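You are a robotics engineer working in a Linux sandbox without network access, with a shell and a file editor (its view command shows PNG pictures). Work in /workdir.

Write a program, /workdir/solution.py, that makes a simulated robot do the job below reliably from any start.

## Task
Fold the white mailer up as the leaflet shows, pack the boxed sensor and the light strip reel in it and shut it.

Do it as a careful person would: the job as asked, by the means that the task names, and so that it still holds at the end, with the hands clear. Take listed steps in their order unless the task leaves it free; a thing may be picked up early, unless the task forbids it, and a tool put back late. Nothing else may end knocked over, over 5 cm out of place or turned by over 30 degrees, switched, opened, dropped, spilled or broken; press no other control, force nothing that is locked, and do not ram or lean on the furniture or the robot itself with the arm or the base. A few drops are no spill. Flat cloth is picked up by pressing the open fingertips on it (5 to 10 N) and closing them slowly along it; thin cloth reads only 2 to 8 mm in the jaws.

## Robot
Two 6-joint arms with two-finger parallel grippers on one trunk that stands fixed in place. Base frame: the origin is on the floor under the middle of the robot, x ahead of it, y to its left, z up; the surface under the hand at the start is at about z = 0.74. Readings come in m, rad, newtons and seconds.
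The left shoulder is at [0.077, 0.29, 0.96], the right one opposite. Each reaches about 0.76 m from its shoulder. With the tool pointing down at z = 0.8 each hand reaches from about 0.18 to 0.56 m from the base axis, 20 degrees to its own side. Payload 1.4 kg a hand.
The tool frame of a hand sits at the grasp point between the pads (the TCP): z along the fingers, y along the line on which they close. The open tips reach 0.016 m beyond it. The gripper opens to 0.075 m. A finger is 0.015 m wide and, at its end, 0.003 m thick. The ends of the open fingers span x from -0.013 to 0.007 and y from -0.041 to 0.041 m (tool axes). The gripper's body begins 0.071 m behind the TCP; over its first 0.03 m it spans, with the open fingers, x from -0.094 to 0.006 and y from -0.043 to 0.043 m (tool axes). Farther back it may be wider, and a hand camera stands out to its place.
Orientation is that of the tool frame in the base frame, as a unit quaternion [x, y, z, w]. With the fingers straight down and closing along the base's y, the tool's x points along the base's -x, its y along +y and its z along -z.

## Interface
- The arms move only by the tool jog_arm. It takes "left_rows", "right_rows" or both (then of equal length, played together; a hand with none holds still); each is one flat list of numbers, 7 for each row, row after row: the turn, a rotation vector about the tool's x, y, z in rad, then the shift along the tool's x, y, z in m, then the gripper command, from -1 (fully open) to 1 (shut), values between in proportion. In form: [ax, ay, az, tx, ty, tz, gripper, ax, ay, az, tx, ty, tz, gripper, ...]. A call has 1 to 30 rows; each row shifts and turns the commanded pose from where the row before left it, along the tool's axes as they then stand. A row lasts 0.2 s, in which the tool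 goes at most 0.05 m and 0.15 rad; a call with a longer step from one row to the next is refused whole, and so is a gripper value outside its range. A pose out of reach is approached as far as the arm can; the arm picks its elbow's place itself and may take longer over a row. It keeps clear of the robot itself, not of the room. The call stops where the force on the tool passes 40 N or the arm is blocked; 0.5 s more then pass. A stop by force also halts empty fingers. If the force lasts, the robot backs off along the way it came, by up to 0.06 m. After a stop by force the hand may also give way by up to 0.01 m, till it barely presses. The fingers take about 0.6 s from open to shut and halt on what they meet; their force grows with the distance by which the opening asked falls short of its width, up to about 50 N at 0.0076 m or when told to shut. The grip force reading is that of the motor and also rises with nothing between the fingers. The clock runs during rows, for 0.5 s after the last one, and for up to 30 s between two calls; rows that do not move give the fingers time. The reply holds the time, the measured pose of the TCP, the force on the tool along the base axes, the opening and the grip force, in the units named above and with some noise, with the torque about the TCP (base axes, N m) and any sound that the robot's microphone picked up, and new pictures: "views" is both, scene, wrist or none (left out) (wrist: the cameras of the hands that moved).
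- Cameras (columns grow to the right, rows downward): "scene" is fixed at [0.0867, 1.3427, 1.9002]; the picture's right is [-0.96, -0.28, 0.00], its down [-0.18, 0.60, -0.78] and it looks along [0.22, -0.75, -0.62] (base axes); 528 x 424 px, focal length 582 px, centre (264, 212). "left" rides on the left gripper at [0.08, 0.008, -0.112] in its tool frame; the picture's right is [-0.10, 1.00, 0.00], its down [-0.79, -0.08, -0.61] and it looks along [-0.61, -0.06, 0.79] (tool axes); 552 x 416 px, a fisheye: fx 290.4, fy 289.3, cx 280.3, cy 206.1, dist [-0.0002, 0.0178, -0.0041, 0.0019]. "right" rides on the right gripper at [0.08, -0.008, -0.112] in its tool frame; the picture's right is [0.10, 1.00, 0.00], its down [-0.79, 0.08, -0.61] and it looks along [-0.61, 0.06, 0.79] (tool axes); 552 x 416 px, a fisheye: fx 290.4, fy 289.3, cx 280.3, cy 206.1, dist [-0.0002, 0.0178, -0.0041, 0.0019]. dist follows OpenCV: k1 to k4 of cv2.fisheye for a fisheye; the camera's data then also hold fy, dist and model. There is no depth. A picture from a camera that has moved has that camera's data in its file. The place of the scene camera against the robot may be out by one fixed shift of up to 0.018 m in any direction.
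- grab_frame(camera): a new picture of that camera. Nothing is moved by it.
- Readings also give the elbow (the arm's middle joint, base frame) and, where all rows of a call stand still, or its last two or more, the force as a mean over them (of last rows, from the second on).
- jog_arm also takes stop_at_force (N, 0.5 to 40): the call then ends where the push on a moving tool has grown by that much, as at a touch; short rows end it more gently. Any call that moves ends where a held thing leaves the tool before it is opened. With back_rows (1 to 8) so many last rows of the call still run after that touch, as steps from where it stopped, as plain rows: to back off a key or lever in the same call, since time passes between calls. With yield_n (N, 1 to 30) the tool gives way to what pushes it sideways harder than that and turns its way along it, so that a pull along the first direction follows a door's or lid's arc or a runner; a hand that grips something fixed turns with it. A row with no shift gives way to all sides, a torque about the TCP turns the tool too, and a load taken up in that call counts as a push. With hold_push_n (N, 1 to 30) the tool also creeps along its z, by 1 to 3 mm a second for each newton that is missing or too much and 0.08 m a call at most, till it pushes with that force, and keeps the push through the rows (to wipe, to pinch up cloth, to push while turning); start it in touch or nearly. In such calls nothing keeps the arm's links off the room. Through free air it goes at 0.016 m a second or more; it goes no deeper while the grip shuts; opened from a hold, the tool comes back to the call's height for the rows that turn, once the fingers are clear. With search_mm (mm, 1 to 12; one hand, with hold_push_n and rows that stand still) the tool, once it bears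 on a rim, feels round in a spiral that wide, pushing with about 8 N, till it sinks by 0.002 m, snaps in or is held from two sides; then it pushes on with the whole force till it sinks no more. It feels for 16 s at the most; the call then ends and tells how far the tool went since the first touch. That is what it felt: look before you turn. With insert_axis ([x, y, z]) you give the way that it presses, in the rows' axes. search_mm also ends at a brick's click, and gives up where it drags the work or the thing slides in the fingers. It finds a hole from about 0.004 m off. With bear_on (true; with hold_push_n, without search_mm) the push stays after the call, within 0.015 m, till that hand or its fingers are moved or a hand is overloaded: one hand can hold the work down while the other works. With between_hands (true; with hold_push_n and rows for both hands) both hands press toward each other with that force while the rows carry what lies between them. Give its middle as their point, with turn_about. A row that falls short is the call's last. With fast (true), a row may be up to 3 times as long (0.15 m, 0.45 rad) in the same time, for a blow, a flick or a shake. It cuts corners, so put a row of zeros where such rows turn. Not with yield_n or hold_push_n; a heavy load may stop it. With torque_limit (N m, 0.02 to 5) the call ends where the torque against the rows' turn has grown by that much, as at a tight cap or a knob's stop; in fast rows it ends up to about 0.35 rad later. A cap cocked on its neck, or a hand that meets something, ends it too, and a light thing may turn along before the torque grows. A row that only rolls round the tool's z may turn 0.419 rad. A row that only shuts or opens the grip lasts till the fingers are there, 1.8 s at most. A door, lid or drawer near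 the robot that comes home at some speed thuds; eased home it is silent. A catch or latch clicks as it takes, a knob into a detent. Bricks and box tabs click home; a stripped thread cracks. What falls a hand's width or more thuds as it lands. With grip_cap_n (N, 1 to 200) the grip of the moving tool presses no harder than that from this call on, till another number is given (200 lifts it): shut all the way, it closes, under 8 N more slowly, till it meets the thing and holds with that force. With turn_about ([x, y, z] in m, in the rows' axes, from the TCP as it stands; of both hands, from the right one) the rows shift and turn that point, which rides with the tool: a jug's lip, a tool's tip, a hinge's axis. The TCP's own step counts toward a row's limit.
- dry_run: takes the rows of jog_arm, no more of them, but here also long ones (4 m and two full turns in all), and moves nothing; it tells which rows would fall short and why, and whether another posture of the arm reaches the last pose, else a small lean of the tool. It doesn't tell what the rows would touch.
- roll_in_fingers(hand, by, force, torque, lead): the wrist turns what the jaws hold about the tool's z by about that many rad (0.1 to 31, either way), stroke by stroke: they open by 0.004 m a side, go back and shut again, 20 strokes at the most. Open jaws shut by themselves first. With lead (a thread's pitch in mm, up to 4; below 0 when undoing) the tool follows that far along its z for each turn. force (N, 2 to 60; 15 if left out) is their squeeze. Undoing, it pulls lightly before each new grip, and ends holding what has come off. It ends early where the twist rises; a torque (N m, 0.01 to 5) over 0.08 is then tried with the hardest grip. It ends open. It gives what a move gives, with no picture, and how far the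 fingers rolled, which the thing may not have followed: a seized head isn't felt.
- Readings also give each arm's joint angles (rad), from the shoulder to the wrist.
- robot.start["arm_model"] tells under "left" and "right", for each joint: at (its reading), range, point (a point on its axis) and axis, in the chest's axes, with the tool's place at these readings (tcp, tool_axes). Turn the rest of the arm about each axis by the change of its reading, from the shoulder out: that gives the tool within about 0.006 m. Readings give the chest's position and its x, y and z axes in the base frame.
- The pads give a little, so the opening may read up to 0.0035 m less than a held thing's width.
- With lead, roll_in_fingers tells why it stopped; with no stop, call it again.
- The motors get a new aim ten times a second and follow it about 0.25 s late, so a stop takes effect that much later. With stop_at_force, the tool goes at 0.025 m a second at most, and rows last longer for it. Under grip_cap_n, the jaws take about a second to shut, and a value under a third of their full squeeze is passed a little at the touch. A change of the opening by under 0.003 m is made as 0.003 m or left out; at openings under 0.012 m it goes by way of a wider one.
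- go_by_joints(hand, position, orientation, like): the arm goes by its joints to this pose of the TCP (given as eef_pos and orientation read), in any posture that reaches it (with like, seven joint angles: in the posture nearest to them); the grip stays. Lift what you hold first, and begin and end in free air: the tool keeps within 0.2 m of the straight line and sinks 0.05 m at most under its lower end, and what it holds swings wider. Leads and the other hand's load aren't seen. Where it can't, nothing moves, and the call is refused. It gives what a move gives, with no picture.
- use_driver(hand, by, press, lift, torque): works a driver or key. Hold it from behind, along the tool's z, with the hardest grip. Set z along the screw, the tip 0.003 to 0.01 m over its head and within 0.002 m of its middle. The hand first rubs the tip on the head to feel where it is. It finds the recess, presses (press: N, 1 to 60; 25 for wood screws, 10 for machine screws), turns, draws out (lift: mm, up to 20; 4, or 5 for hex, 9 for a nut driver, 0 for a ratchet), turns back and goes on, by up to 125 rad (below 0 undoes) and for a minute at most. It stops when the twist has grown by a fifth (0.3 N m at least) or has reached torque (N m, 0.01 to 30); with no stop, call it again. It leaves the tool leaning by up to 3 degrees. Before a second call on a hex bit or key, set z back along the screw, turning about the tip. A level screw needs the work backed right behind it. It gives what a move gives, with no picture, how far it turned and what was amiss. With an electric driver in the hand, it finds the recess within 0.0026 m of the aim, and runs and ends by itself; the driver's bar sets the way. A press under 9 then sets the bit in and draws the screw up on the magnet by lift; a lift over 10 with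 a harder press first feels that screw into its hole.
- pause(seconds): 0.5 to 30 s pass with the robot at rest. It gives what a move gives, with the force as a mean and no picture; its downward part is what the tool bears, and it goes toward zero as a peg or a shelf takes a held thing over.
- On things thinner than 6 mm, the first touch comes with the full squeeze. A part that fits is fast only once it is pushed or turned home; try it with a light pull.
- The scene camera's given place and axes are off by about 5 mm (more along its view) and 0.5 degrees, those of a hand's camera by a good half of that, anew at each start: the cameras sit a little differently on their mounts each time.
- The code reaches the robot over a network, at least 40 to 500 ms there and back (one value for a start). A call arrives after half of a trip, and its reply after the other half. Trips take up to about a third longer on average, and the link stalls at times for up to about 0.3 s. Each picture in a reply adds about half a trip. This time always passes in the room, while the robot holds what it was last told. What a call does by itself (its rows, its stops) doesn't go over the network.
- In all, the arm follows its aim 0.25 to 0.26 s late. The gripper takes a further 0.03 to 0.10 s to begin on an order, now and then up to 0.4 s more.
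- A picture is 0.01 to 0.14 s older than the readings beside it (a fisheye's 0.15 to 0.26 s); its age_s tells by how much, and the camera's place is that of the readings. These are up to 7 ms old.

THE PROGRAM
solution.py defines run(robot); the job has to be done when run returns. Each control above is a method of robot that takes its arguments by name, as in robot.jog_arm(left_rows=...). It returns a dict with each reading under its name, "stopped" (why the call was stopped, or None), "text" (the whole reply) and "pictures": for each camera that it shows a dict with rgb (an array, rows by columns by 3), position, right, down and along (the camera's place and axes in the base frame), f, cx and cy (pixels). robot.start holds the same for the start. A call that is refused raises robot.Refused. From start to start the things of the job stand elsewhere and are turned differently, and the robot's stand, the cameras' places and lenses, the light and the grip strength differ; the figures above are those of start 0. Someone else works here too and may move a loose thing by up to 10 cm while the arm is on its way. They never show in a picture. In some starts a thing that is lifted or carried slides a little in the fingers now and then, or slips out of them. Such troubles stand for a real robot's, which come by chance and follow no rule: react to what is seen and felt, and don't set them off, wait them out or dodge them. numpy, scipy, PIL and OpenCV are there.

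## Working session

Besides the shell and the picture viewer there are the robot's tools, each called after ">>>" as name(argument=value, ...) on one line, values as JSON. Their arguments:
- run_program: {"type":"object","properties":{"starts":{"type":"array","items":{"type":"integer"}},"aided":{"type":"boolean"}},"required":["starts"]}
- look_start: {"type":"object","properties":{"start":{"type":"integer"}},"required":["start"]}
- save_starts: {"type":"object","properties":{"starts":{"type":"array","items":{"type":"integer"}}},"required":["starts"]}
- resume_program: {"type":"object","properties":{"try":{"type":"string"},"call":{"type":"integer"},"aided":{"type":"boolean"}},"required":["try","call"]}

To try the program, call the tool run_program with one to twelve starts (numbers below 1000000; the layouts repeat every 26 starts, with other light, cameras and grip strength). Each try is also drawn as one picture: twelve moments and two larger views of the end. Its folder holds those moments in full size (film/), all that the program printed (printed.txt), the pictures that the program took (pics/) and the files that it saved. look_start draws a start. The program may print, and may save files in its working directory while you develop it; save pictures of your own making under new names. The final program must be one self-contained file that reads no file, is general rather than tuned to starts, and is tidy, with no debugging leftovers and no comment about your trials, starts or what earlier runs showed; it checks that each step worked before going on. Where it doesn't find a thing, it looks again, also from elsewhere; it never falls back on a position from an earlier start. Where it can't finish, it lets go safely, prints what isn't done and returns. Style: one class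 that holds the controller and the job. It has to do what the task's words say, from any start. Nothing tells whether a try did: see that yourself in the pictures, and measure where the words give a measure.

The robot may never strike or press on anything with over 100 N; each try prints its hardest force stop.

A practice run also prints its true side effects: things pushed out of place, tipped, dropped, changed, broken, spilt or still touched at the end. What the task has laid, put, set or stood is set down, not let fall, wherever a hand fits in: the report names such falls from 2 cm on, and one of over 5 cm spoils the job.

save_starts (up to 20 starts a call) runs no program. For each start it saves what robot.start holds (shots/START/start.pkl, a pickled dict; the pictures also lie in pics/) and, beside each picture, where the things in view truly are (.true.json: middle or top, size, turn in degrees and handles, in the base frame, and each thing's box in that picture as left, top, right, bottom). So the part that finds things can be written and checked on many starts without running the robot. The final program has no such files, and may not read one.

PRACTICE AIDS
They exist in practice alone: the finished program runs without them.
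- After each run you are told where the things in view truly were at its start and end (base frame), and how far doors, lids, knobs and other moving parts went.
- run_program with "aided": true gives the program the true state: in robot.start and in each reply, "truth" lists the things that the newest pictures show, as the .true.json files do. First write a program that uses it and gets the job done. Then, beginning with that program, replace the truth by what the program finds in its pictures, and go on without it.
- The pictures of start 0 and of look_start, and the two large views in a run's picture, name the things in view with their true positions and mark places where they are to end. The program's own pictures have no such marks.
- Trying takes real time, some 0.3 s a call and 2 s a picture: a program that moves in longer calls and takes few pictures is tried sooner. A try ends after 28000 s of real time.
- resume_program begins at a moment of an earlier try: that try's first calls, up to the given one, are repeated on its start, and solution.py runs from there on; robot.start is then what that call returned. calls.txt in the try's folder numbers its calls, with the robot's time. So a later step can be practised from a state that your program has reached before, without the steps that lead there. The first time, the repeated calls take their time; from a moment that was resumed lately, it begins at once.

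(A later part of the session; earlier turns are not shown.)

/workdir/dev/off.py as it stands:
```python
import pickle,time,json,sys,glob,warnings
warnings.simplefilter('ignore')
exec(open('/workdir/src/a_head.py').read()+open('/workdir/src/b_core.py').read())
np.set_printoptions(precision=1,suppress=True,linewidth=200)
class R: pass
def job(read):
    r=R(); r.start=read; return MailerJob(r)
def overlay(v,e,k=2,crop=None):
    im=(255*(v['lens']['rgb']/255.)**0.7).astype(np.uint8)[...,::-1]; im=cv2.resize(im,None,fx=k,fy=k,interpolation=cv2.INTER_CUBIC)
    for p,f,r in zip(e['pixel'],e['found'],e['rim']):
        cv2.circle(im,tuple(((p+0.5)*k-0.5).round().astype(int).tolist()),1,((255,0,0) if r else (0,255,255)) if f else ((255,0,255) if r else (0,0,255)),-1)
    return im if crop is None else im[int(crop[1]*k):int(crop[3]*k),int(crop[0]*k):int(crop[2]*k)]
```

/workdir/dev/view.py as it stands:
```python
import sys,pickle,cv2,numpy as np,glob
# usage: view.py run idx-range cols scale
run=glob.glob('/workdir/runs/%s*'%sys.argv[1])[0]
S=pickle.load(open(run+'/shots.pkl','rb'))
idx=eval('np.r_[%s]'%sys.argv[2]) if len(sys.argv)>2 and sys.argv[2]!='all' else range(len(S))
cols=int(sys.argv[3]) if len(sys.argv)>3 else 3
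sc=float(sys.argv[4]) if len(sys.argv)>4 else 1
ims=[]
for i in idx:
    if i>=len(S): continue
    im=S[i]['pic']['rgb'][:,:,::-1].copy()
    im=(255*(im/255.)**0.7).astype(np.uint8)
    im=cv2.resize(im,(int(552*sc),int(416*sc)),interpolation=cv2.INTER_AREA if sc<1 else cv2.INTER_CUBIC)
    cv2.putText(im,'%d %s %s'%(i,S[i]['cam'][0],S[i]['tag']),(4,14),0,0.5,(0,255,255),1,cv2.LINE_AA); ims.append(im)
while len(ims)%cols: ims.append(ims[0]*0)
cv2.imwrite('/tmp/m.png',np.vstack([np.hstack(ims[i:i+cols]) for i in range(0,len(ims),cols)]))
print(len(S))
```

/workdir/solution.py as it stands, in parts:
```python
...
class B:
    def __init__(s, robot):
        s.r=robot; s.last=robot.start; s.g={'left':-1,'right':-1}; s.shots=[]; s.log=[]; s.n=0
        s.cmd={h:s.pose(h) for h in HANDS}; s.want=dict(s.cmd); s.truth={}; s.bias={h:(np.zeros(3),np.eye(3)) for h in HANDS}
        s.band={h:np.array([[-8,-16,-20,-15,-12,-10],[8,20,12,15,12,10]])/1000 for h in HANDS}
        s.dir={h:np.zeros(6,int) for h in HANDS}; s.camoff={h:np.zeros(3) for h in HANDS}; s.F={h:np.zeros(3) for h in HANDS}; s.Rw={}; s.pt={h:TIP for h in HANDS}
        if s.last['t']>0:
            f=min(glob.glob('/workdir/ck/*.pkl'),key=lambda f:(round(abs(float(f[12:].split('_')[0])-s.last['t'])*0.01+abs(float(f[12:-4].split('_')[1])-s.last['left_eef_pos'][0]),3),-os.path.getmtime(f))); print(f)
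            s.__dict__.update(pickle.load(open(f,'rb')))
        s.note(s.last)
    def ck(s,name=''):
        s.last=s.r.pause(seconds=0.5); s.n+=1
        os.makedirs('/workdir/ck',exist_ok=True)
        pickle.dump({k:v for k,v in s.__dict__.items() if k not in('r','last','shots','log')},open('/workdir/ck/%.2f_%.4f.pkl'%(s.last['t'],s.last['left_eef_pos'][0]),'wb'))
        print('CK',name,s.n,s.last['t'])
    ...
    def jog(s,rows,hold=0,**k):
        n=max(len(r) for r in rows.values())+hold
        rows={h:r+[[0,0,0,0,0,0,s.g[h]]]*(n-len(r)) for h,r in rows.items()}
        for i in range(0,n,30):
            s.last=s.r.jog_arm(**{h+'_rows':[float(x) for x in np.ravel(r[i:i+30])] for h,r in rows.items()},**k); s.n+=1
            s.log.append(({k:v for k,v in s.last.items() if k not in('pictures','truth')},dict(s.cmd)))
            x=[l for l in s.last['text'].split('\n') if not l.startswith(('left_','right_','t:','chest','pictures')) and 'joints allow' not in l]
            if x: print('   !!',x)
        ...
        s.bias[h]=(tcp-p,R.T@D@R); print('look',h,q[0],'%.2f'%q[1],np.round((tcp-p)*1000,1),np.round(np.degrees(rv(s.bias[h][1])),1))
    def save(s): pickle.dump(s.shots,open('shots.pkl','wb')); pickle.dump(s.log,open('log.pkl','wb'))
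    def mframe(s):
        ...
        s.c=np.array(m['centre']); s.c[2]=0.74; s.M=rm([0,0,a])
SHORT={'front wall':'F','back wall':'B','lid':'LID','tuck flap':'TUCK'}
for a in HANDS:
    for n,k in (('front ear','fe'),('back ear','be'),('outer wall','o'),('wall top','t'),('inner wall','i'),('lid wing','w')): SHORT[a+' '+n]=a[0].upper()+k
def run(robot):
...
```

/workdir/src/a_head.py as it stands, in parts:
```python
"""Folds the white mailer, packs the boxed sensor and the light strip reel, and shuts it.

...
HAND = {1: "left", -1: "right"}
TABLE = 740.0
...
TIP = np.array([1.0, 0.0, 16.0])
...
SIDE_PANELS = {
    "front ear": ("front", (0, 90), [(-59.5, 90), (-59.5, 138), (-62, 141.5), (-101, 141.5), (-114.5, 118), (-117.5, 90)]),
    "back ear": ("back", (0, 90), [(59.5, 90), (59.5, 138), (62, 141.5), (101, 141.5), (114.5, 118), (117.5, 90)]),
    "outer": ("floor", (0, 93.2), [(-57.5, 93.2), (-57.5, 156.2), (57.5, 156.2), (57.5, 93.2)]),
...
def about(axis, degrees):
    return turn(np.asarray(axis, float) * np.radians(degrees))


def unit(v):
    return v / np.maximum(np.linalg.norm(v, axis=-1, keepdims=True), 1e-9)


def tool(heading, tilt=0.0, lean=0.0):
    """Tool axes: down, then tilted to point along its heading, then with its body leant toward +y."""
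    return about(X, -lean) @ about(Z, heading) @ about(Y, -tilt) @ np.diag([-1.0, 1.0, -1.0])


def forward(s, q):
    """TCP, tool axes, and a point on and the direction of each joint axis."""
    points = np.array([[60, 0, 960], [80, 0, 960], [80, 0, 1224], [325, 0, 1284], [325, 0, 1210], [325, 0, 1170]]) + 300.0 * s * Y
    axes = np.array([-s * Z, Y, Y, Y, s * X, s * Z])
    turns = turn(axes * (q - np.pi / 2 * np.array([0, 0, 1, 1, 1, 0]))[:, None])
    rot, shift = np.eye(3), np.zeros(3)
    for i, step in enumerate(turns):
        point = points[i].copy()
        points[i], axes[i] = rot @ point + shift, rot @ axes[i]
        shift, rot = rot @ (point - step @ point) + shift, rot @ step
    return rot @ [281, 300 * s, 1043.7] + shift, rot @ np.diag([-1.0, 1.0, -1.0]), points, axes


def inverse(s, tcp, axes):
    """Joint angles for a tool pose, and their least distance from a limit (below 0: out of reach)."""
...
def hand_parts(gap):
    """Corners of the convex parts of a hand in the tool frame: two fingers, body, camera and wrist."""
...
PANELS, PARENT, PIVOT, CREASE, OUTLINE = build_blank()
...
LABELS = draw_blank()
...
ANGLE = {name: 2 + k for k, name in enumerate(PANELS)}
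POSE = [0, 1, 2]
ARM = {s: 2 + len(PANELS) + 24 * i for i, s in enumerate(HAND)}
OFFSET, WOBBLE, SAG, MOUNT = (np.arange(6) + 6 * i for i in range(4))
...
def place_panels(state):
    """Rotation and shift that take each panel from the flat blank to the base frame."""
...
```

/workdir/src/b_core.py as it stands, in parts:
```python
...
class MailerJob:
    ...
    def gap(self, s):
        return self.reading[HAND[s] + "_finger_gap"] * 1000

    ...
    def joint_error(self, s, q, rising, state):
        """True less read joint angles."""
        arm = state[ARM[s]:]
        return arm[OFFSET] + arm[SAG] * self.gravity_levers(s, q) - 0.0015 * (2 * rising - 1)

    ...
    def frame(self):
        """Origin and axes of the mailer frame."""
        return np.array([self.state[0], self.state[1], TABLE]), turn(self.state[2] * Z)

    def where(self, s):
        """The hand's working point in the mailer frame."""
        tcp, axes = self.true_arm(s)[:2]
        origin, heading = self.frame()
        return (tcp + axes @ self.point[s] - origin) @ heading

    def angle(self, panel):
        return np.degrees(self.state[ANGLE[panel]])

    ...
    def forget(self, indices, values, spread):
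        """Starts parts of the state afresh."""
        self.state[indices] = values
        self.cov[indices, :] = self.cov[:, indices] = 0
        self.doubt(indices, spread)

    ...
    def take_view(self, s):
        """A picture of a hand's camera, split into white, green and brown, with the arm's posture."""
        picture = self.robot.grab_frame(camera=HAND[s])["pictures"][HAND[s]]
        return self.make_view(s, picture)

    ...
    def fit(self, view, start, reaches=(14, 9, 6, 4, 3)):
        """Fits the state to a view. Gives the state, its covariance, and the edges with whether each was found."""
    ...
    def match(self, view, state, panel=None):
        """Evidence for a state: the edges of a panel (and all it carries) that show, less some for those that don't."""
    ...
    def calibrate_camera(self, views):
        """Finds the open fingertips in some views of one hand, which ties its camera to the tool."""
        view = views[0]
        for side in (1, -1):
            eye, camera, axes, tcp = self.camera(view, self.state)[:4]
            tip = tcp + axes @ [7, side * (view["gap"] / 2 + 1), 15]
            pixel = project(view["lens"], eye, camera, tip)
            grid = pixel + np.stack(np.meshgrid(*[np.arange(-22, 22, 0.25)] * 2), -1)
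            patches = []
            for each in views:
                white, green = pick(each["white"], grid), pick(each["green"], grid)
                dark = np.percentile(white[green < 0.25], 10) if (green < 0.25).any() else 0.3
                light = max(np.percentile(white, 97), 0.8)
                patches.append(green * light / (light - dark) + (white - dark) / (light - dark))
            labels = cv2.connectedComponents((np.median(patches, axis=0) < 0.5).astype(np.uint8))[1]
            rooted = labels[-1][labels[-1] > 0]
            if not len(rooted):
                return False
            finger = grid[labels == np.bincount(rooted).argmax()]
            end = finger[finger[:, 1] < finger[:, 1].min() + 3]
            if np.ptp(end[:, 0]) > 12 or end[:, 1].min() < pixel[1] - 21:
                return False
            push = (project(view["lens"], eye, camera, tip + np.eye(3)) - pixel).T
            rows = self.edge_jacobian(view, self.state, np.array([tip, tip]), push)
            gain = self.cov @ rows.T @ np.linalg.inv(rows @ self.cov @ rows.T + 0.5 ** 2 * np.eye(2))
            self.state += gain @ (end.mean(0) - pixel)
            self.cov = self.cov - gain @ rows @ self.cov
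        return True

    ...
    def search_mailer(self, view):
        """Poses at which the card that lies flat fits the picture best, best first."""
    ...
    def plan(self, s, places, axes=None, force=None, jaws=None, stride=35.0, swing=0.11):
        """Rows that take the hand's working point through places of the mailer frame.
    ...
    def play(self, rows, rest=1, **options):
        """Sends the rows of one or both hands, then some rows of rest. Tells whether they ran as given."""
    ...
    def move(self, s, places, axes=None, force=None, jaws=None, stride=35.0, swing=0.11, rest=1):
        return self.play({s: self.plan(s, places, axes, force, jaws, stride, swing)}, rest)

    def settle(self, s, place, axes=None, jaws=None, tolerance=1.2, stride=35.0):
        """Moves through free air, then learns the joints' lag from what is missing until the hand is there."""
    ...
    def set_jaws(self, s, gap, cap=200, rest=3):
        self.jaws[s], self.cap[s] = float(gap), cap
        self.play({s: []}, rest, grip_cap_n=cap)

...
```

View /tmp/m.png

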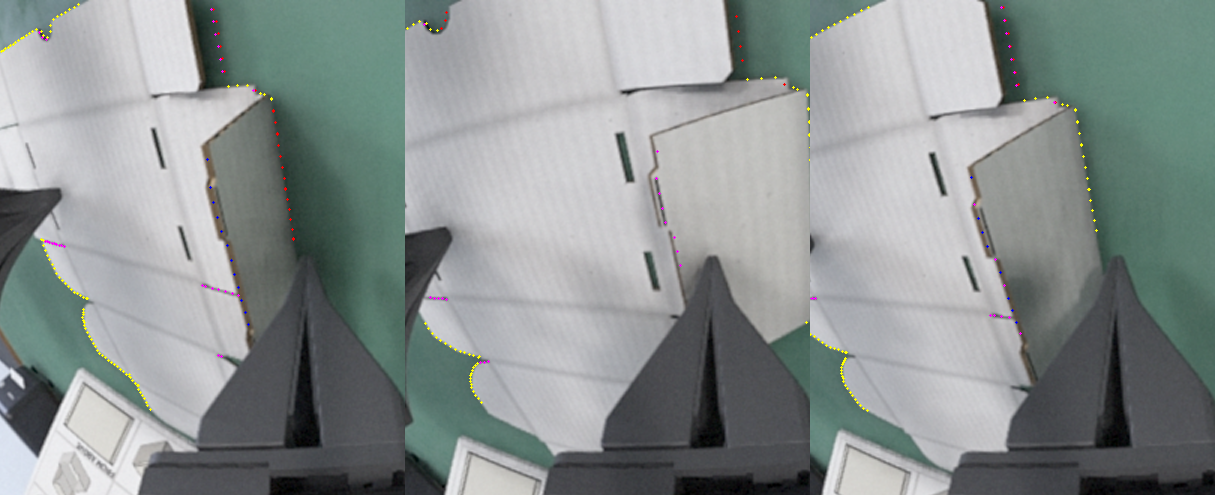

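```bash
cd /workdir; sed -i 's|\[7, side \* (view\["gap"\] / 2 + 1), 15\]|[7, side * (view["gap"] / 2 + 1.5), 15]|' src/b_core.py; cat > /tmp/a.py <<'E'
exec(open('/workdir/dev/off.py').read())
def marg(s,p,R,pt): return inverse(s,np.array(p,float)-R@pt,R)[1]
def low(p,R,pt,gap): return min((P@R.T+p-R@pt)[:,2].min() for P in hand_parts(gap)[4:])-740
print('front pinch, right arm')
for cx in (385,410,430):
  for hd,tl in ((90,0),(90,15),(90,25),(90,35),(-90,-15),(-90,-25),(-90,-35),(60,20)):
    R0=tool(hd,tl); pt=np.array([1,37.5*np.sign(R0[0,1]),16]); o=[]
    for y in (-45,45):
        p=np.array([cx-47,y,742.]); o+=[[round(marg(-1,p,about(Y,a)@R0,pt),2) for a in (0,20,35,45)]]
    print(cx,hd,tl,*[np.array(x)*100 for x in o],'low %.0f'%low(p,about(Y,45)@R0,pt,75))
print('wing pinch left wing')
for cx in (385,430):
  for s in (1,-1):
   for tl in (15,25,35):
    R0=tool(0,tl); pt=np.array([1,-37.5,16]); p=np.array([cx+180,73,742.])
    print(cx,s,tl,np.array([marg(s,p,about(X,a)@R0,pt) for a in (0,20,35,45)])*100)
print('finger under wing')
for cx in (385,430):
  for hd,tl,ln in ((0,0,45),(0,15,45),(0,25,45),(0,25,55),(0,15,70)):
    R0=tool(hd,tl,ln); print(cx,hd,tl,ln,np.array([marg(1,[cx+56.5+125*np.cos(a),115,748+125*np.sin(a)],R0,TIP) for a in np.radians([0,30,60,90,120,150])])*100,'low %.0f'%low(np.array([0,0,748.]),R0,TIP,0))
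E
python3 /tmp/a.py
```

```text
front pinch, right arm
385 90 0 [ 90.  47.   8. -30.] [ 68.  22. -36. -61.] low 40
385 90 15 [99. 73. 34.  3.] [106.  62.  18. -28.] low 37
385 90 25 [84. 91. 50. 21.] [115.  87.  47.  13.] low 33
385 90 35 [71. 85. 68. 38.] [98. 88. 70. 46.] low 28
385 -90 -15 [-13.  -2.   7.  14.] [-34. -24. -13.  -4.] low 21
385 -90 -25 [-7.  0.  9. 16.] [-32. -25. -16.  -8.] low 7
385 -90 -35 [-3.  2.  9. 15.] [-31. -29. -22. -15.] low -8
385 60 20 [94. 94. 57. 29.] [123.  82.  43.   3.] low 38
410 90 0 [ 86.  40.  -6. -46.] [ 63.   7. -51. -78.] low 40
410 90 15 [108.  66.  23. -13.] [101.  53.  -3. -45.] low 37
410 90 25 [94. 83. 40.  8.] [124.  78.  34. -21.] low 33
410 90 35 [81. 85. 58. 26.] [107.  87.  64.  30.] low 28
410 -90 -15 [-8.  1. 10. 10.] [-29. -20.  -9.  -1.] low 21
410 -90 -25 [-3.  4. 12. 18.] [-27. -21. -12.  -4.] low 7
410 -90 -35 [ 1.  6. 12. 18.] [-26. -24. -17. -10.] low -8
410 60 20 [102.  87.  48.  16.] [119.  74.  29. -33.] low 38
430 90 0 [ 82.  33. -24. -47.] [ 58. -25. -64. -91.] low 40
430 90 15 [111.  59.  13. -39.] [ 97.  45. -30. -59.] low 37
430 90 25 [102.  76.  31.  -5.] [121.  71.  21. -35.] low 33
430 90 35 [89. 84. 49. 15.] [111.  86.  53.  14.] low 28
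430 -90 -15 [-5.  4. 12.  1.] [-26. -17.  -7. -14.] low 21
430 -90 -25 [ 0.  7. 14. 17.] [-23. -17.  -9.  -1.] low 7
430 -90 -35 [ 4.  8. 14. 20.] [-23. -20. -14.  -7.] low -8
430 60 20 [110.  81.  39.   3.] [115.  67.  -9. -47.] low 38
wing pinch left wing
385 1 15 [ 30.9 -37.4 -66.6 -89.5]
385 1 25 [ 76.4  35.8 -31.6 -52.5]
385 1 35 [106.1  79.2  48.1  11.2]
385 -1 15 [-103.3  -54.9  -25.    28.1]
385 -1 25 [-72.2 -26.2  47.2  68.5]
385 -1 35 [-44.2  40.6  76.5  91.8]
430 1 15 [ -40.2  -70.2  -99.3 -122.1]
430 1 25 [ 31.8 -34.6 -61.  -81.4]
430 1 35 [ 75.8  41.6 -24.  -40.7]
430 -1 15 [-136.3  -87.8  -57.6  -40.8]
430 -1 25 [-102.3  -56.2  -27.8   18.9]
430 -1 35 [-71.5 -29.5  37.6  59. ]
finger under wing
385 0 0 45 [-28.4   3.3  52.5  70.2  76.2  76.5] low 19
385 0 15 45 [79.6 82.6 83.1 84.  82.2 56.6] low 17
385 0 25 45 [90.8 91.  91.8 91.4 61.9 37.7] low 13
385 0 25 55 [74.6 74.8 75.4 76.4 55.1 33. ] low -2
385 0 15 70 [40.9 40.9 41.  41.2 41.5 41.8] low -21
430 0 0 45 [-65.8 -53.6 -21.9  54.9  76.   76.2] low 19
430 0 15 45 [32.2 50.6 82.6 83.3 84.3 76.4] low 17
430 0 25 45 [79.4 90.4 91.  92.2 81.1 56.4] low 13
430 0 25 55 [74.2 74.4 74.8 75.6 74.6 51.9] low -2
430 0 15 70 [40.8 40.8 40.9 41.1 41.3 41.5] low -21
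```

```bash
cd /workdir; cat > src/c_job.py <<'E'

    # ---------------------------------------------------------------- looking after the mailer

    def look(self, s, panel=None, span=None):
        """Updates the estimate from a hand's picture. The angle of a given panel is first sought over a span."""
        view = self.take_view(s)
        self.forget(ARM[s] + WOBBLE, 0, 0.0015)
        start = self.state.copy()
        if panel:
            angles = np.radians(np.arange(span[0], span[1] + 1, 2.0))
            scores = []
            for start[ANGLE[panel]] in angles:
                scores.append(self.match(view, start, panel))
            self.forget([ANGLE[panel]], angles[np.argmax(scores)], 0.1)
            start = self.state.copy()
        state, cov, edges = self.fit(view, start)
        found = edges["found"][~edges["rim"]]
        if found.sum() < 25 or found.mean() < 0.6:
            return False
        self.state, self.cov = state, cov
        return True

    def find_blank(self, view):
        """Seeks the flat blank anywhere in a view."""
        before, best = (self.state.copy(), self.cov.copy()), None
        self.forget(ARM[view["s"]] + WOBBLE, 0, 0.0015)
        for pose in self.search_mailer(view):
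            self.forget(POSE, pose, [50, 50, 0.2])
            state, cov, edges = self.fit(view, self.state, (20, 14, 9, 6, 4, 3))
            found = edges["found"][~edges["rim"]]
            if found.sum() > 120 and found.mean() > 0.75 and (best is None or found.mean() > best[0]):
                best = found.mean(), state, cov
        self.state, self.cov = best[1:] if best else before
        return best is not None

    def in_base(self, place, axes):
        """A place and tool axes of the base frame (height over the table) in the mailer frame."""
        origin, heading = self.frame()
        return (np.add(place, [0, 0, TABLE]) - origin) @ heading, heading.T @ axes

    def survey(self):
        """Looks over the table from several postures, which finds the blank and calibrates the arms."""
        postures = [((310, 170, 300), 0, 12), ((380, 130, 250), -50, 5), ((330, 330, 300), 25, 10), ((330, 170, 300), -10, 25)]
        views = {s: [] for s in HAND}
        for (x, y, z), heading, tilt in postures:
            self.play({s: self.plan(s, *self.in_base((x, s * y, z), tool(s * heading, tilt))) for s in HAND}, rest=2)
            for s in HAND:
                views[s].append(self.take_view(s))
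        for s in HAND:
            self.calibrate_camera(views[s])
        found = False
        for pair in zip(*views.values()):
            for view in pair:
                if not found:
                    found = self.find_blank(view)
                    continue
                self.forget(ARM[view["s"]] + WOBBLE, 0, 0.0015)
                state, cov, edges = self.fit(view, self.state, (30, 20, 14, 9, 6, 4, 3))
                if edges["found"].sum() > 60 and edges["found"][~edges["rim"]].mean() > 0.75:
                    self.state, self.cov = state, cov
        return found

    def margin(self, s, place, axes, point=TIP):
        """How far (rad) the arm is from a limit with a point of the hand at a place of the mailer frame."""
        origin, heading = self.frame()
        return inverse(s, origin + heading @ (place - axes @ point), heading @ axes)[1]

    def park(self, s):
        """Rows that take a hand up and out to its side."""
        self.point[s] = TIP
        place, axes = self.in_base((300, s * 330, 220), tool(0, 10))
        here = self.where(s)
        return self.plan(s, [(*here[:2], max(here[2], 110)), place], [self.frame()[1].T @ self.aim[s][1], axes], (0, 0, 0))

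    def press(self, s, x, y, axes, force, gap=75.0):
        """Sets both open fingertips on flat card and presses."""
        self.point[s] = np.array([7.0 if axes[2, 0] < -0.05 else -5.0 if axes[2, 0] > 0.05 else 1.0, 0, 16])
        self.settle(s, [(x, y, 40), (x, y, 12)], axes, gap, tolerance=1.5)
        self.move(s, (x, y, 2), stride=5, rest=0)
        self.move(s, [(x, y, 2)] * 2, force=[(0, 0, -force / 2), (0, 0, -force)])

    def let_go(self, s, rise=30):
        here = self.where(s)
        self.move(s, [here, here + 6 * Z, here + rise * Z], force=(0, 0, 0), rest=0)

    def drag(self, goal):
        """Slides the flat blank to a pose (x, y, heading) of the base frame with two fingertips."""
        origin, heading = self.frame()
        swing = np.degrees((goal[2] - self.state[2] + np.pi) % (2 * np.pi) - np.pi)
        shift = np.array([goal[0] - origin[0], goal[1] - origin[1], 0]) @ heading
        parts = np.linspace(0, 1, 9)
        turns = [about(Z, swing * part) for part in parts]
        options = []
        for s in HAND:
            for spot in ((0, 0, 2), (-40, 0, 2), (40, 0, 2), (0, 50, 2), (0, -50, 2)):
                for bearing in range(-180, 180, 30):
                    for tilt in (0, 15, 30):
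                        path = [(shift * part + rot @ spot, rot @ tool(bearing, tilt)) for part, rot in zip(parts, turns)]
                        margin = min(self.margin(s, *pose) for pose in path[::2] + [(path[0][0] + 60 * Z, path[0][1])])
                        options.append((min(margin, 0.5) - tilt / 200 - np.hypot(*spot[:2]) / 500, s, path))
        _, s, path = max(options, key=lambda option: option[0])
        places, axes = (np.array(column) for column in zip(*path))
        self.play({-s: self.park(-s), s: self.plan(s, places[0] + 90 * Z, axes[0])})
        self.press(s, *places[0][:2], axes[0], 10)
        pull = 3 * unit(np.gradient(places, axis=0)) * (np.linalg.norm(places[-1] - places[0]) > 3)
        self.move(s, places, axes, pull - 10 * Z, stride=15, swing=0.06)
        self.let_go(s, 90)
        self.forget(POSE, goal, [10, 10, 0.08])
        return s

    def seed(self, s, place, outward, tilt, heading, force, cap, lift=45):
        """Starts a fold: one fingertip presses inside the crease, the other pinches the free edge and lifts it."""
        outward = np.array([*outward, 0.0])
        hinge = np.cross(outward, Z)
        level = tool(heading, tilt)
        inner = -np.sign(level[:, 1] @ outward)
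        edge = 7.0 if tilt > 0 else -5.0 if tilt < 0 else 1.0
        self.point[s] = np.array([edge, inner * 37.5, 16])
        lean = -2.0
        x, y = place
        self.settle(s, (x, y, 35), about(hinge, lean) @ level, 75, tolerance=2)
        self.look(s)
        self.settle(s, (x, y, 8))
        self.move(s, (x, y, 2), stride=3, rest=0)
        self.move(s, [(x, y, 2)] * 2, force=[(0, 0, -force / 2), (0, 0, -force)], rest=2)
        for _ in range(3):
            torque = np.array(self.reading[HAND[s] + "_wrist_torque"]) * 1000 @ self.frame()[1]
            offset = np.cross(self.aim[s][1] @ [edge, 0, 16] @ self.frame()[1], force * Z)
            share = 0.5 + (torque - offset) @ hinge / (force * 75)
            self.note("share", share, lean)
            if abs(share - 0.2) < 0.15:
                break
            lean += np.clip(3 * (share - 0.2), -1, 1)
            self.move(s, (x, y, 2), about(hinge, lean) @ level, rest=2)
        self.set_jaws(s, 0, cap, 5)
        self.note("gap", self.gap(s))
        tcp, axes = self.aim[s]
        self.point[s] = np.array([edge, inner * self.gap(s) / 2, 16])
        place = self.where(s) * [1, 1, 0] + 2 * Z
        self.move(s, place, about(hinge, lift) @ level, swing=0.07)
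        self.note("gap", self.gap(s), peek=s)
        self.set_jaws(s, 75, rest=2)
        self.let_go(s)
E
cat > src/z_dev.py <<'E'

import pickle, os, glob
np.set_printoptions(precision=1, suppress=True, linewidth=200)
TRUE={'front':'front wall','back':'back wall','lid':'lid','tuck':'tuck flap'}; SHORT={'front':'F','back':'B','lid':'LID','tuck':'TUCK'}
for _s in HAND:
    for _n,_t,_k in (('front ear','front ear','fe'),('back ear','back ear','be'),('outer','outer wall','o'),('top','wall top','t'),('inner','inner wall','i'),('wing','lid wing','w')):
        TRUE[_n,_s]=HAND[_s]+' '+_t; SHORT[_n,_s]=HAND[_s][0].upper()+_k
class Spy:
    def __init__(s,r,j): s.r=r; s.j=j; s.start=r.start; s.Refused=r.Refused
    def __getattr__(s,n):
        def f(**k):
            o=getattr(s.r,n)(**k); s.j.calls+=1; s.j.soak(o)
            if n=='jog_arm':
                x=[l for l in o['text'].split('\n') if l and not l.startswith(('left_','right_','t:','chest','pictures')) and 'joints allow' not in l]
                if x or o['stopped']: print('   !!',s.j.calls,x,o['stopped'])
            return o
        return f
class Dev(MailerJob):
    def __init__(s,robot):
        s.calls=0; s.truth={}; s.shots=[]; s.fresh=set(); s.quiet=False
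        super().__init__(Spy(robot,s))
        if robot.start['t']>0:
            key=lambda f:(round(abs(float(f[12:].split('_')[0])-robot.start['t'])*0.01+abs(float(f[12:-4].split('_')[1])-robot.start['left_eef_pos'][0]),3),-os.path.getmtime(f))
            s.__dict__.update(pickle.load(open(min(glob.glob('/workdir/ck/*.pkl'),key=key),'rb')))
        s.soak(robot.start)
    def soak(s,r):
        for t in r.get('truth',[]) or []:
            n=t['name'].replace('white mailer ',''); s.truth[n]=t; s.fresh.add(n)
    def ck(s,name=''):
        s.reading=s.robot.pause(seconds=0.5)
        pickle.dump({k:v for k,v in s.__dict__.items() if k not in('robot','reading','shots')},open('/workdir/ck/%.2f_%.4f.pkl'%(s.reading['t'],s.reading['left_eef_pos'][0]),'wb'))
        print('CK',name,s.calls,s.reading['t'])
    def make_view(s,h,pic):
        s.shots.append(dict(cam=HAND[h],pic=pic,tag=str(s.calls),read={k:v for k,v in s.reading.items() if k not in('pictures','truth')},truth=dict(s.truth),fresh=set(s.fresh),state=s.state.copy(),cov=s.cov.copy(),rising={k:v.copy() for k,v in s.rising.items()},white=dict(s.white)))
        return super().make_view(h,pic)
    def peek(s,*cams,tag=''):
        s.fresh=set()
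        for c in cams:
            p=s.robot.grab_frame(camera=HAND.get(c,c))['pictures'][HAND.get(c,c)]
            if c in HAND: s.make_view(c,p)
            else: s.shots.append(dict(cam=c,pic=p,tag=str(s.calls)))
        s.show(tag)
    def show(s,tag=''):
        m=s.truth.get('white mailer')
        if not m: return
        a=' '.join('%s=%d'%(SHORT[p],round(s.truth[n]['now']))+('(%d)'%round(s.angle(p)) if tag=='look' else '') for p,n in TRUE.items() if n in s.fresh and (abs(s.truth[n]['now'])>0.7 or abs(s.angle(p))>1.5))
        print('  #%d'%(len(s.shots)-1),tag,a,'| d',np.array(m['centre'][:2])*1000-s.state[:2],'%.1f'%((m['yaw']+90-np.degrees(s.state[2])+180)%360-180),'tilt %d'%m['tilt'] if m['tilt'] else '')
    def look(s,*a,**k):
        s.fresh=set(); ok=super().look(*a,**k)
        if not s.quiet or not ok: s.show('look' if ok else 'LOOKFAIL')
        return ok
    def adopt(s):
        for p,n in TRUE.items():
            if n in s.truth: s.forget([ANGLE[p]],np.radians(s.truth[n]['now']),0.01)
    def note(s,tag,*v,peek=None):
        if s.quiet: return
        print('  ',tag,*[np.round(x,2) if np.ndim(x)==0 else np.round(x,1) for x in v])
        if peek is not None: s.peek(peek)
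    def say(s,h): print('  ',HAND[h][0],s.where(h),'F',np.array(s.reading[HAND[h]+'_force'])@s.frame()[1],'g%.1f'%s.gap(h))
def run(robot):
    j=Dev(robot)
    try: exp(j)
    finally: pickle.dump(j.shots,open('shots.pkl','wb'))
E
cat > dev/mk.sh <<'E'
#!/bin/bash
cd /workdir; cat - > /tmp/exp.py; cat src/a_head.py src/b_core.py src/c_job.py src/z_dev.py /tmp/exp.py > solution.py; python3 dev/mock.py "$@"
E
cat > dev/mock.py <<'E'
"""kinematic stand-in with clearance checks. usage: mock.py START | mock.py ckTIME"""
import pickle,json,sys,os,io,contextlib,numpy as np,glob,inspect,warnings
from scipy.spatial import cKDTree, Delaunay
warnings.simplefilter('ignore')
os.chdir('/tmp')
G={}; exec(compile(open('/workdir/solution.py').read(),'solution.py','exec'),G); globals().update({k:v for k,v in G.items() if not k.startswith('__')})
arg=sys.argv[1] if len(sys.argv)>1 else '11'
cache={}
def cloud(gap):
    g=int(gap/8)*8
    if g not in cache:
        P=[]
        for part in hand_parts(g):
            d=part[:,None]+(part[None]-part[:,None])*np.linspace(0,1,9)[:,None,None,None]; P.append(d.reshape(-1,3))
        P=np.vstack(P); cache[g]=P[np.unique(np.round(P/5),axis=0,return_index=True)[1]]
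    return cache[g]
FL=np.argwhere(LABELS[::3,::3]>=0)*3; FK=LABELS[FL[:,0],FL[:,1]]; FP=np.c_[FL-300,0*FK]
rep={}
def body(s,tcp,R,gap):
    q=inverse(s,tcp,R)[0]; P=forward(s,q)[2]; w=tcp+R@[-44,0,-166.3]
    links=np.vstack([np.linspace(P[2],P[3],8),np.linspace(P[3],w,3)])
    return cloud(gap)@R.T+tcp,links
def check(j,s,others):
    st=[f.function for f in inspect.stack(0) if f.filename=='solution.py' and f.function not in('rows_to','plan','move','settle','play','<dictcomp>','run')]
    ln=[f.lineno for f in inspect.stack(0) if f.function=='exp']
    key='%s:%s %s'%(ln[0]-L0 if ln else '','/'.join(st[-2::-1][-2:]),HAND[s][0]); tcp,R=j.aim[s]; C,L=body(s,tcp,R,j.jaws[s]); far=C[cloud(j.jaws[s])[:,2]<-12]
    C2,L2=body(-s,*j.aim[-s],j.jaws[-s]); T=cKDTree(C2)
    rots,sh=place_panels(j.state); W=np.einsum('nij,nj->ni',rots[FK],FP)+sh[FK]; up=W[:,2]>748
    A=np.vstack([C,L]); r=np.r_[np.zeros(len(C)),np.full(len(L),35)]
    trunk=(np.linalg.norm(np.maximum(np.c_[A[:,0]-155,abs(A[:,1])-200,A[:,2]-860],0),axis=1)-r).min()
    v=dict(ik=inverse(s,tcp,R)[1]*100,table=far[:,2].min()-740,trunk=trunk,hand=min(T.query(C)[0].min(),T.query(L)[0].min()-35,cKDTree(L2).query(C)[0].min()-35,cKDTree(L2).query(L)[0].min()-70))
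    if up.any():
        d,i=cKDTree(W[up]).query(far)
        for k in set(FK[up][i[d<8]]): v[SHORT[PANELS[k]]]=d[FK[up][i]==k].min()
    for k,x in v.items():
        if x<dict(ik=8,table=6,trunk=15,hand=20).get(k,6): rep.setdefault(key,{})[k]=min(x,rep.get(key,{}).get(k,99))
L0=[i for i,l in enumerate(open('/workdir/solution.py')) if l.startswith('def exp')][0]
class Robot:
    class Refused(Exception): pass
    def __init__(s):
        s.start=pickle.load(open('/workdir/shots/%s/start.pkl'%(11 if arg[:2]=='ck' else arg),'rb')); s.s=dict(s.start); s.s['text']=''; s.s['stopped']=None
        if arg[:2]=='ck':
            f=max(glob.glob('/workdir/ck/%s*'%arg[2:]),key=os.path.getmtime); s.start['t']=float(f[12:].split('_')[0]); s.start['left_eef_pos']=[float(f[12:-4].split('_')[1]),0,1]
    def sync(s):
        j=s.j
        for h in HAND:
            q=inverse(h,*j.aim[h])[0]; p,R=forward(h,q-j.joint_error(h,q,j.rising[h],j.state))[:2]
            s.s[HAND[h]+'_eef_pos']=list(p/1000); s.s[HAND[h]+'_orientation']=list(Rotation.from_matrix(R).as_quat()); s.s[HAND[h]+'_finger_gap']=max(j.jaws[h],65*(j.cap[h]<100 and j.jaws[h]==0))/1000
        return dict(s.s)
    def jog_arm(s,**k):
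        for h in HAND.values():
            if h+'_rows' in k: r=np.reshape(k[h+'_rows'],(-1,7)); assert 0<len(r)<=30 and abs(r[:,6]).max()<=1
        s.s['t']+=0.7+0.2*len(r); return s.sync()
    def pause(s,seconds): return s.sync()
    def grab_frame(s,camera): return dict(s.s)
r=Robot(); Dev=G['Dev']; rt=Dev.rows_to
def rows_to(j,s,q,g):
    check(j,s,None); return rt(j,s,q,g)
def survey(j):
    m=[t for c in('scene','left','right') for t in json.load(open('/workdir/shots/%s/pics/000_%s.true.json'%(arg,c)))['things'] if t['name']=='white mailer'][0]
    j.play({s:j.plan(s,*j.in_base((330,s*170,300),tool(0,20))) for s in HAND}); j.state[:3]=m['centre'][0]*1000,m['centre'][1]*1000,np.radians(m['yaw']+90); return True
def look(j,s,panel=None,span=None,**k):
    if panel: j.state[ANGLE[panel]]=np.radians(np.mean(span))
    return True
Dev.rows_to=rows_to; Dev.survey=survey; Dev.look=look; Dev.ck=Dev.peek=Dev.adopt=lambda *a,**k:None; G['MOCK']=True
buf=io.StringIO()
try:
    with contextlib.redirect_stdout(buf):
        j=Dev(r); r.j=j; j.reading=r.sync(); G['exp'](j)
finally:
    for k,v in rep.items(): print(k,' '.join('%s=%.0f'%x for x in v.items()))
    print('mock t=%.0f'%r.s['t'])
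E
rm -rf ck/*; dev/mk.sh 11 <<'E'
def exp(j):
    print(j.survey()); j.show('survey')
    s=j.drag((405,0,0)); j.look(s); j.ck('dragged')
    j.play({1:j.park(1)}); j.move(-1,(-47,-45,90),tool(90,30))
    j.seed(-1,(-47,-45),(-1,0),30,90,30,12); j.look(-1,'front',(0,40))
    j.move(-1,(0,-153,70),tool(0,0)); j.seed(-1,(0,-154),(0,-1),0,0,25,9); j.look(-1,('inner',-1),(0,40))
    j.play({-1:j.park(-1),1:j.plan(1,(0,153,90),tool(0,0))}); j.seed(1,(0,154),(0,1),0,0,25,9); j.look(1,('inner',1),(0,40))
    j.move(1,(180,73,70),tool(0,35)); j.seed(1,(180,73),(0,1),35,0,25,9,35); j.look(1,('wing',1),(0,40)); j.ck('seeded')
E
```

```text
6:seed/let_go r ik=5
7:park r ik=-10
7:seed/let_go l ik=5
mock t=98
```

```bash
cd /workdir; python3 - <<'E'
s=open('src/c_job.py').read()
s=s.replace('''        self.set_jaws(s, 75, rest=2)
        self.let_go(s)
''','''        self.set_jaws(s, 75, rest=2)
        self.move(s, [place + 4 * Z, place + 45 * Z], [about(hinge, lift) @ level, about(hinge, 10) @ level], (0, 0, 0))
''')
open('src/c_job.py','w').write(s)
E
dev/mk.sh 3 < <(cat /tmp/exp.py)
```

```text
mock t=100
```

>>> run_program(starts=[11], aided=true)

```text
start 11: the program ran to its end; ended at 148 s after 93 calls; force stops 0; side effects: none; picture: runs/028_start11/film.png
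truly, at the start (base frame, m): white mailer middle [0.413, 0.002, 0.741], turned -74.0 degrees; boxed sensor middle [0.352, 0.436, 0.749], turned -175.0 degrees; white mailer inside top [0.417, 0.003, 0.743], turned -74.0 degrees; light strip reel middle [0.461, -0.386, 0.748], turned -156.0 degrees; white mailer right front ear middle [0.36, -0.132, 0.741], turned to -0.0 degrees (shut 90.0, open 0.0); white mailer right outer wall middle [0.447, -0.118, 0.741], turned to -0.0 degrees (shut 90.0, open 0.0); white mailer right wall top middle [0.456, -0.152, 0.741], turned to 0.0 degrees (shut 90.0, open 0.0); white mailer right inner wall middle [0.465, -0.185, 0.741], turned to 0.0 degrees (shut 90.0, open 0.0); white mailer left inner wall middle [0.361, 0.189, 0.741], turned to 0.0 degrees (shut 90.0, open 0.0); white mailer left wall top middle [0.37, 0.156, 0.741], turned to 0.0 degrees (shut 90.0, open 0.0); white mailer front wall middle [0.329, -0.021, 0.741], turned to 0.0 degrees (shut 90.0, open 0.0); white mailer left outer wall middle [0.379, 0.123, 0.741], turned to -0.0 degrees (shut 90.0, open 0.0); white mailer left front ear middle [0.299, 0.09, 0.741], turned to -0.0 degrees (shut 90.0, open 0.0); white mailer left back ear middle [0.466, 0.136, 0.741], turned to 0.0 degrees (shut 90.0, open 0.0); white mailer right back ear middle [0.527, -0.085, 0.741], turned to 0.0 degrees (shut 90.0, open 0.0); white mailer back wall middle [0.498, 0.026, 0.741], turned to -0.0 degrees (shut 90.0, open 0.0)
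truly, at the end (base frame, m): white mailer middle [0.369, -0.007, 0.742], turned -61.0 degrees; boxed sensor middle [0.352, 0.436, 0.749], turned -175.0 degrees; white mailer inside top [0.372, -0.006, 0.743], turned -61.0 degrees; light strip reel middle [0.461, -0.386, 0.748], turned -156.0 degrees; white mailer tuck flap middle [0.594, 0.117, 0.742], turned to 0.0 degrees (shut 90.0, open 0.0); white mailer lid middle [0.522, 0.077, 0.742], turned to -0.0 degrees (shut 90.0, open 0.0); white mailer right lid wing middle [0.573, -0.015, 0.742], turned to 0.0 degrees (shut 90.0, open 0.0); white mailer left lid wing middle [0.471, 0.169, 0.742], turned to 0.0 degrees (shut 90.0, open 0.0); white mailer back wall middle [0.446, 0.035, 0.742], turned to -0.1 degrees (shut 90.0, open 0.0); white mailer right back ear middle [0.5, -0.066, 0.742], turned to 0.0 degrees (shut 90.0, open 0.0); white mailer left back ear middle [0.389, 0.135, 0.742], turned to -0.0 degrees (shut 90.0, open 0.0); leaflet middle [0.834, 0.021, 0.873], turned -83.0 degrees; white mailer right outer wall middle [0.429, -0.117, 0.742], turned to 0.0 degrees (shut 90.0, open 0.0); white mailer left outer wall middle [0.308, 0.102, 0.742], turned to 0.0 degrees (shut 90.0, open 0.0); white mailer right wall top middle [0.446, -0.147, 0.742], turned to 0.4 degrees (shut 90.0, open 0.0); white mailer left wall top middle [0.292, 0.133, 0.742], turned to -0.0 degrees (shut 90.0, open 0.0)
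truly, parts that move: white mailer right front ear turns from 90 (shut) to 0 (open) degrees: -0 at the start, -0 to 0.1 on the way, 0.1 at the end; white mailer right outer wall turns from 90 (shut) to 0 (open) degrees: -0 at the start, -0.1 to -0 on the way, 0 at the end; white mailer right wall top turns from 90 (shut) to 0 (open) degrees: 0 at the start, 0 to 0.8 on the way, 0.4 at the end; white mailer right inner wall turns from 90 (shut) to 0 (open) degrees: 0 at the start, 0 to 0.4 on the way, 0.2 at the end; white mailer left inner wall turns from 90 (shut) to 0 (open) degrees: 0 at the start, 0 to 0 on the way, 0 at the end; white mailer left wall top turns from 90 (shut) to 0 (open) degrees: 0 at the start, 0 to 0 on the way, -0 at the end; white mailer front wall turns from 90 (shut) to 0 (open) degrees: 0 at the start, 0 to 0 on the way, 0 at the end; white mailer left outer wall turns from 90 (shut) to 0 (open) degrees: -0 at the start, -0 to -0 on the way, 0 at the end
True
  #7 survey  | d [-0.4 -3.7] 0.2 
  #8 LOOKFAIL  | d [7. 2.] 15.0 
CK dragged 23 28.7
  #9 LOOKFAIL  | d [7. 2.] 15.0 
   share 0.34 -2.0
   gap 50.0
   gap 0.0
  #10   | d [2. 1.] 15.0 
  #11 LOOKFAIL F=0 | d [2. 0.] 15.0 
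  #12 LOOKFAIL F=0 | d [2. 0.] 15.0 
   share -0.08 -2.0
   share 0.14 -2.85
   gap 20.5
   gap 0.0
  #13  F=0 | d [-37. -14.] 29.0 
  #14 LOOKFAIL F=0 | d [-37. -13.] 29.0 
  #15 LOOKFAIL F=0 | d [-37. -13.] 29.0 
   share -0.01 -2.0
   share 0.13 -2.63
   gap 72.0
   gap 0.0
  #16  F=0 | d [-36.  -8.] 29.0 
  #17 LOOKFAIL F=0 Li=0 | d [-36.  -8.] 29.0 
  #18 LOOKFAIL  | d [-36.  -8.] 29.0 
   share 0.25 -2.0
   gap 26.3
   gap 0.0
  #19   | d [-36.  -7.] 29.0 
  #20 LOOKFAIL Lw=0 | d [-36.  -7.] 29.0 
CK seeded 93 147.5
```

```bash
cd /workdir; python3 dev/view.py 028 0:12 4 0.5
```

```text
21
```

View /tmp/m.png

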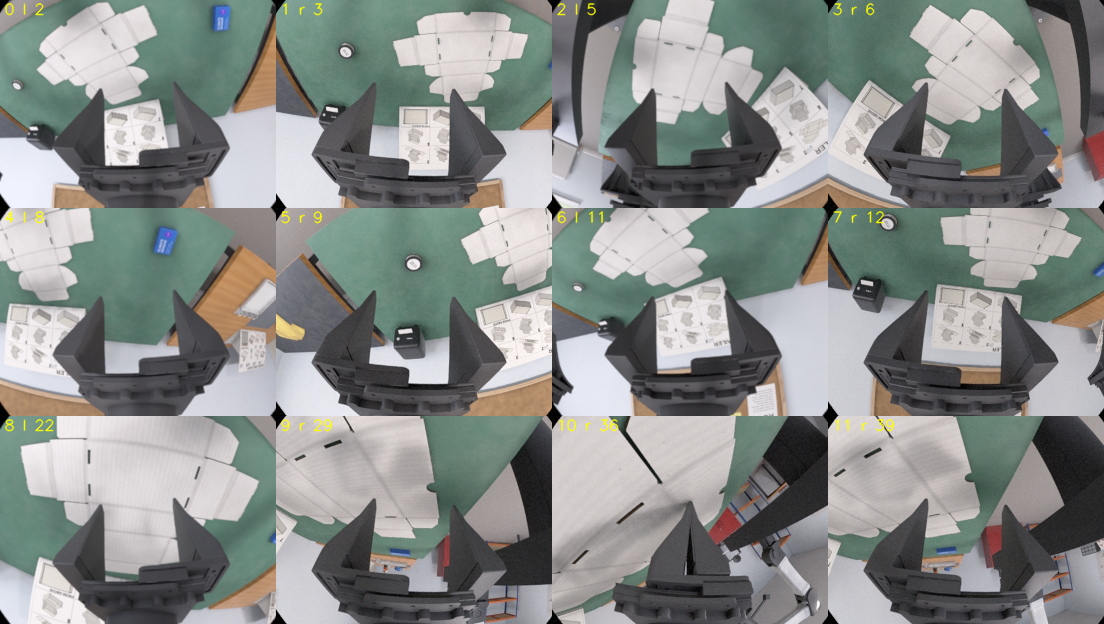

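```bash
cd /workdir; python3 - <<'E'
s=open('src/c_job.py').read()
a=s.index('    def press('); b=s.index('    def let_go')
s=s[:a]+'''    def bear_down(self, s, x, y, axes, force, share=0.5):
        """Presses with both open fingertips and rocks the hand until the one on the tool's +y side bears its share."""
        self.move(s, (x, y, 2), stride=4, rest=0)
        self.move(s, [(x, y, 2)] * 2, force=[(0, 0, -force / 2), (0, 0, -force)], rest=2)
        rocker = unit(np.cross(axes[:, 1], Z))
        for _ in range(4):
            torque = np.array(self.reading[HAND[s] + "_wrist_torque"]) * 1000 @ self.frame()[1] @ rocker
            excess = torque - (share - 0.5) * force * self.jaws[s]
            self.note("share", share + excess / force / self.jaws[s])
            if abs(excess) < 0.15 * force * self.jaws[s]:
                break
            axes = about(rocker, np.clip(excess / 500, -1, 1)) @ axes
            self.move(s, (x, y, 2), axes, rest=2)
        return axes

    def press(self, s, x, y, axes, force, gap=75.0):
        """Holds flat card down with both open fingertips. Gives the tool axes at which they bear evenly."""
        self.point[s] = lowest_edge(axes)
        self.settle(s, [(x, y, 40), (x, y, 10)], axes, gap, tolerance=1.5)
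        return self.bear_down(s, x, y, axes, force)

'''+s[b:]
s=s.replace('''        self.press(s, *places[0][:2], axes[0], 10)
        pull = 3 * unit(np.gradient(places, axis=0)) * (np.linalg.norm(places[-1] - places[0]) > 3)
        self.move(s, places, axes, pull - 10 * Z, stride=15, swing=0.06)
''','''        axes = axes @ axes[0].T @ self.press(s, *places[0][:2], axes[0], 16)
        pull = 5 * unit(np.gradient(places, axis=0)) * min(1, np.linalg.norm(places[-1] - places[0]) / 10)
        self.move(s, places, axes, pull - 16 * Z, stride=15, swing=0.06, rest=2)
        self.note("dragged", self.where(s) - places[-1], self.reading[HAND[s] + "_wrist_torque"], peek=s)
''')
a=s.index('        outward = np.array([*outward')
s=s[:a]+'''        outward = np.array([*outward, 0.0])
        hinge, level = np.cross(outward, Z), tool(heading, tilt)
        inner = -np.sign(level[:, 1] @ outward)
        self.point[s] = lowest_edge(level) + inner * 37.5 * Y
        x, y = place
        self.settle(s, (x, y, 35), about(hinge, -2.5) @ level, 75, tolerance=2)
        self.look(s)
        self.settle(s, (x, y, 8))
        self.bear_down(s, x, y, about(hinge, -2.5) @ level, force, 0.5 + 0.3 * inner)
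        self.set_jaws(s, 0, cap, 5)
        self.note("gap", self.gap(s), self.where(s))
        self.point[s] = lowest_edge(level) + inner * self.gap(s) / 2 * Y
        place = self.where(s) * [1, 1, 0] + 2 * Z
        self.move(s, place, about(hinge, lift) @ level, swing=0.07)
        self.note("gap", self.gap(s), peek=s)
        self.set_jaws(s, 75, rest=2)
        self.move(s, [place + 4 * Z, place + 45 * Z], [about(hinge, lift) @ level, about(hinge, 10) @ level], (0, 0, 0))
'''
open('src/c_job.py','w').write(s)
s=open('src/a_head.py').read()
s=s.replace('''def forward(s, q):''','''def lowest_edge(axes):
    """The point of the fingertips that meets a level surface first, in the tool frame."""
    return TIP - 6 * X * np.sign(axes[2, 0]) * (abs(axes[2, 0]) > 0.05)


def forward(s, q):''')
open('src/a_head.py','w').write(s)
E
dev/mk.sh 11 <<'E'
def exp(j):
    print(j.survey()); j.show('survey')
    s=j.drag((405,0,0)); assert j.look(s) or j.find_blank(j.take_view(s)); j.ck('dragged')
    j.play({1:j.park(1)}); j.move(-1,(-47,-45,90),tool(90,30))
    j.seed(-1,(-47,-45),(-1,0),30,90,30,12); assert j.look(-1,'front',(0,40))
    j.move(-1,(0,-153,70),tool(0,0)); j.seed(-1,(0,-154),(0,-1),0,0,25,9); assert j.look(-1,('inner',-1),(0,40))
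    j.play({-1:j.park(-1),1:j.plan(1,(0,153,90),tool(0,0))}); j.seed(1,(0,154),(0,1),0,0,25,9); assert j.look(1,('inner',1),(0,40))
    j.move(1,(180,73,70),tool(0,35)); j.seed(1,(180,73),(0,1),35,0,25,9,35); j.look(1,('wing',1),(0,40)); j.ck('seeded')
E
```

```text
mock t=106
```

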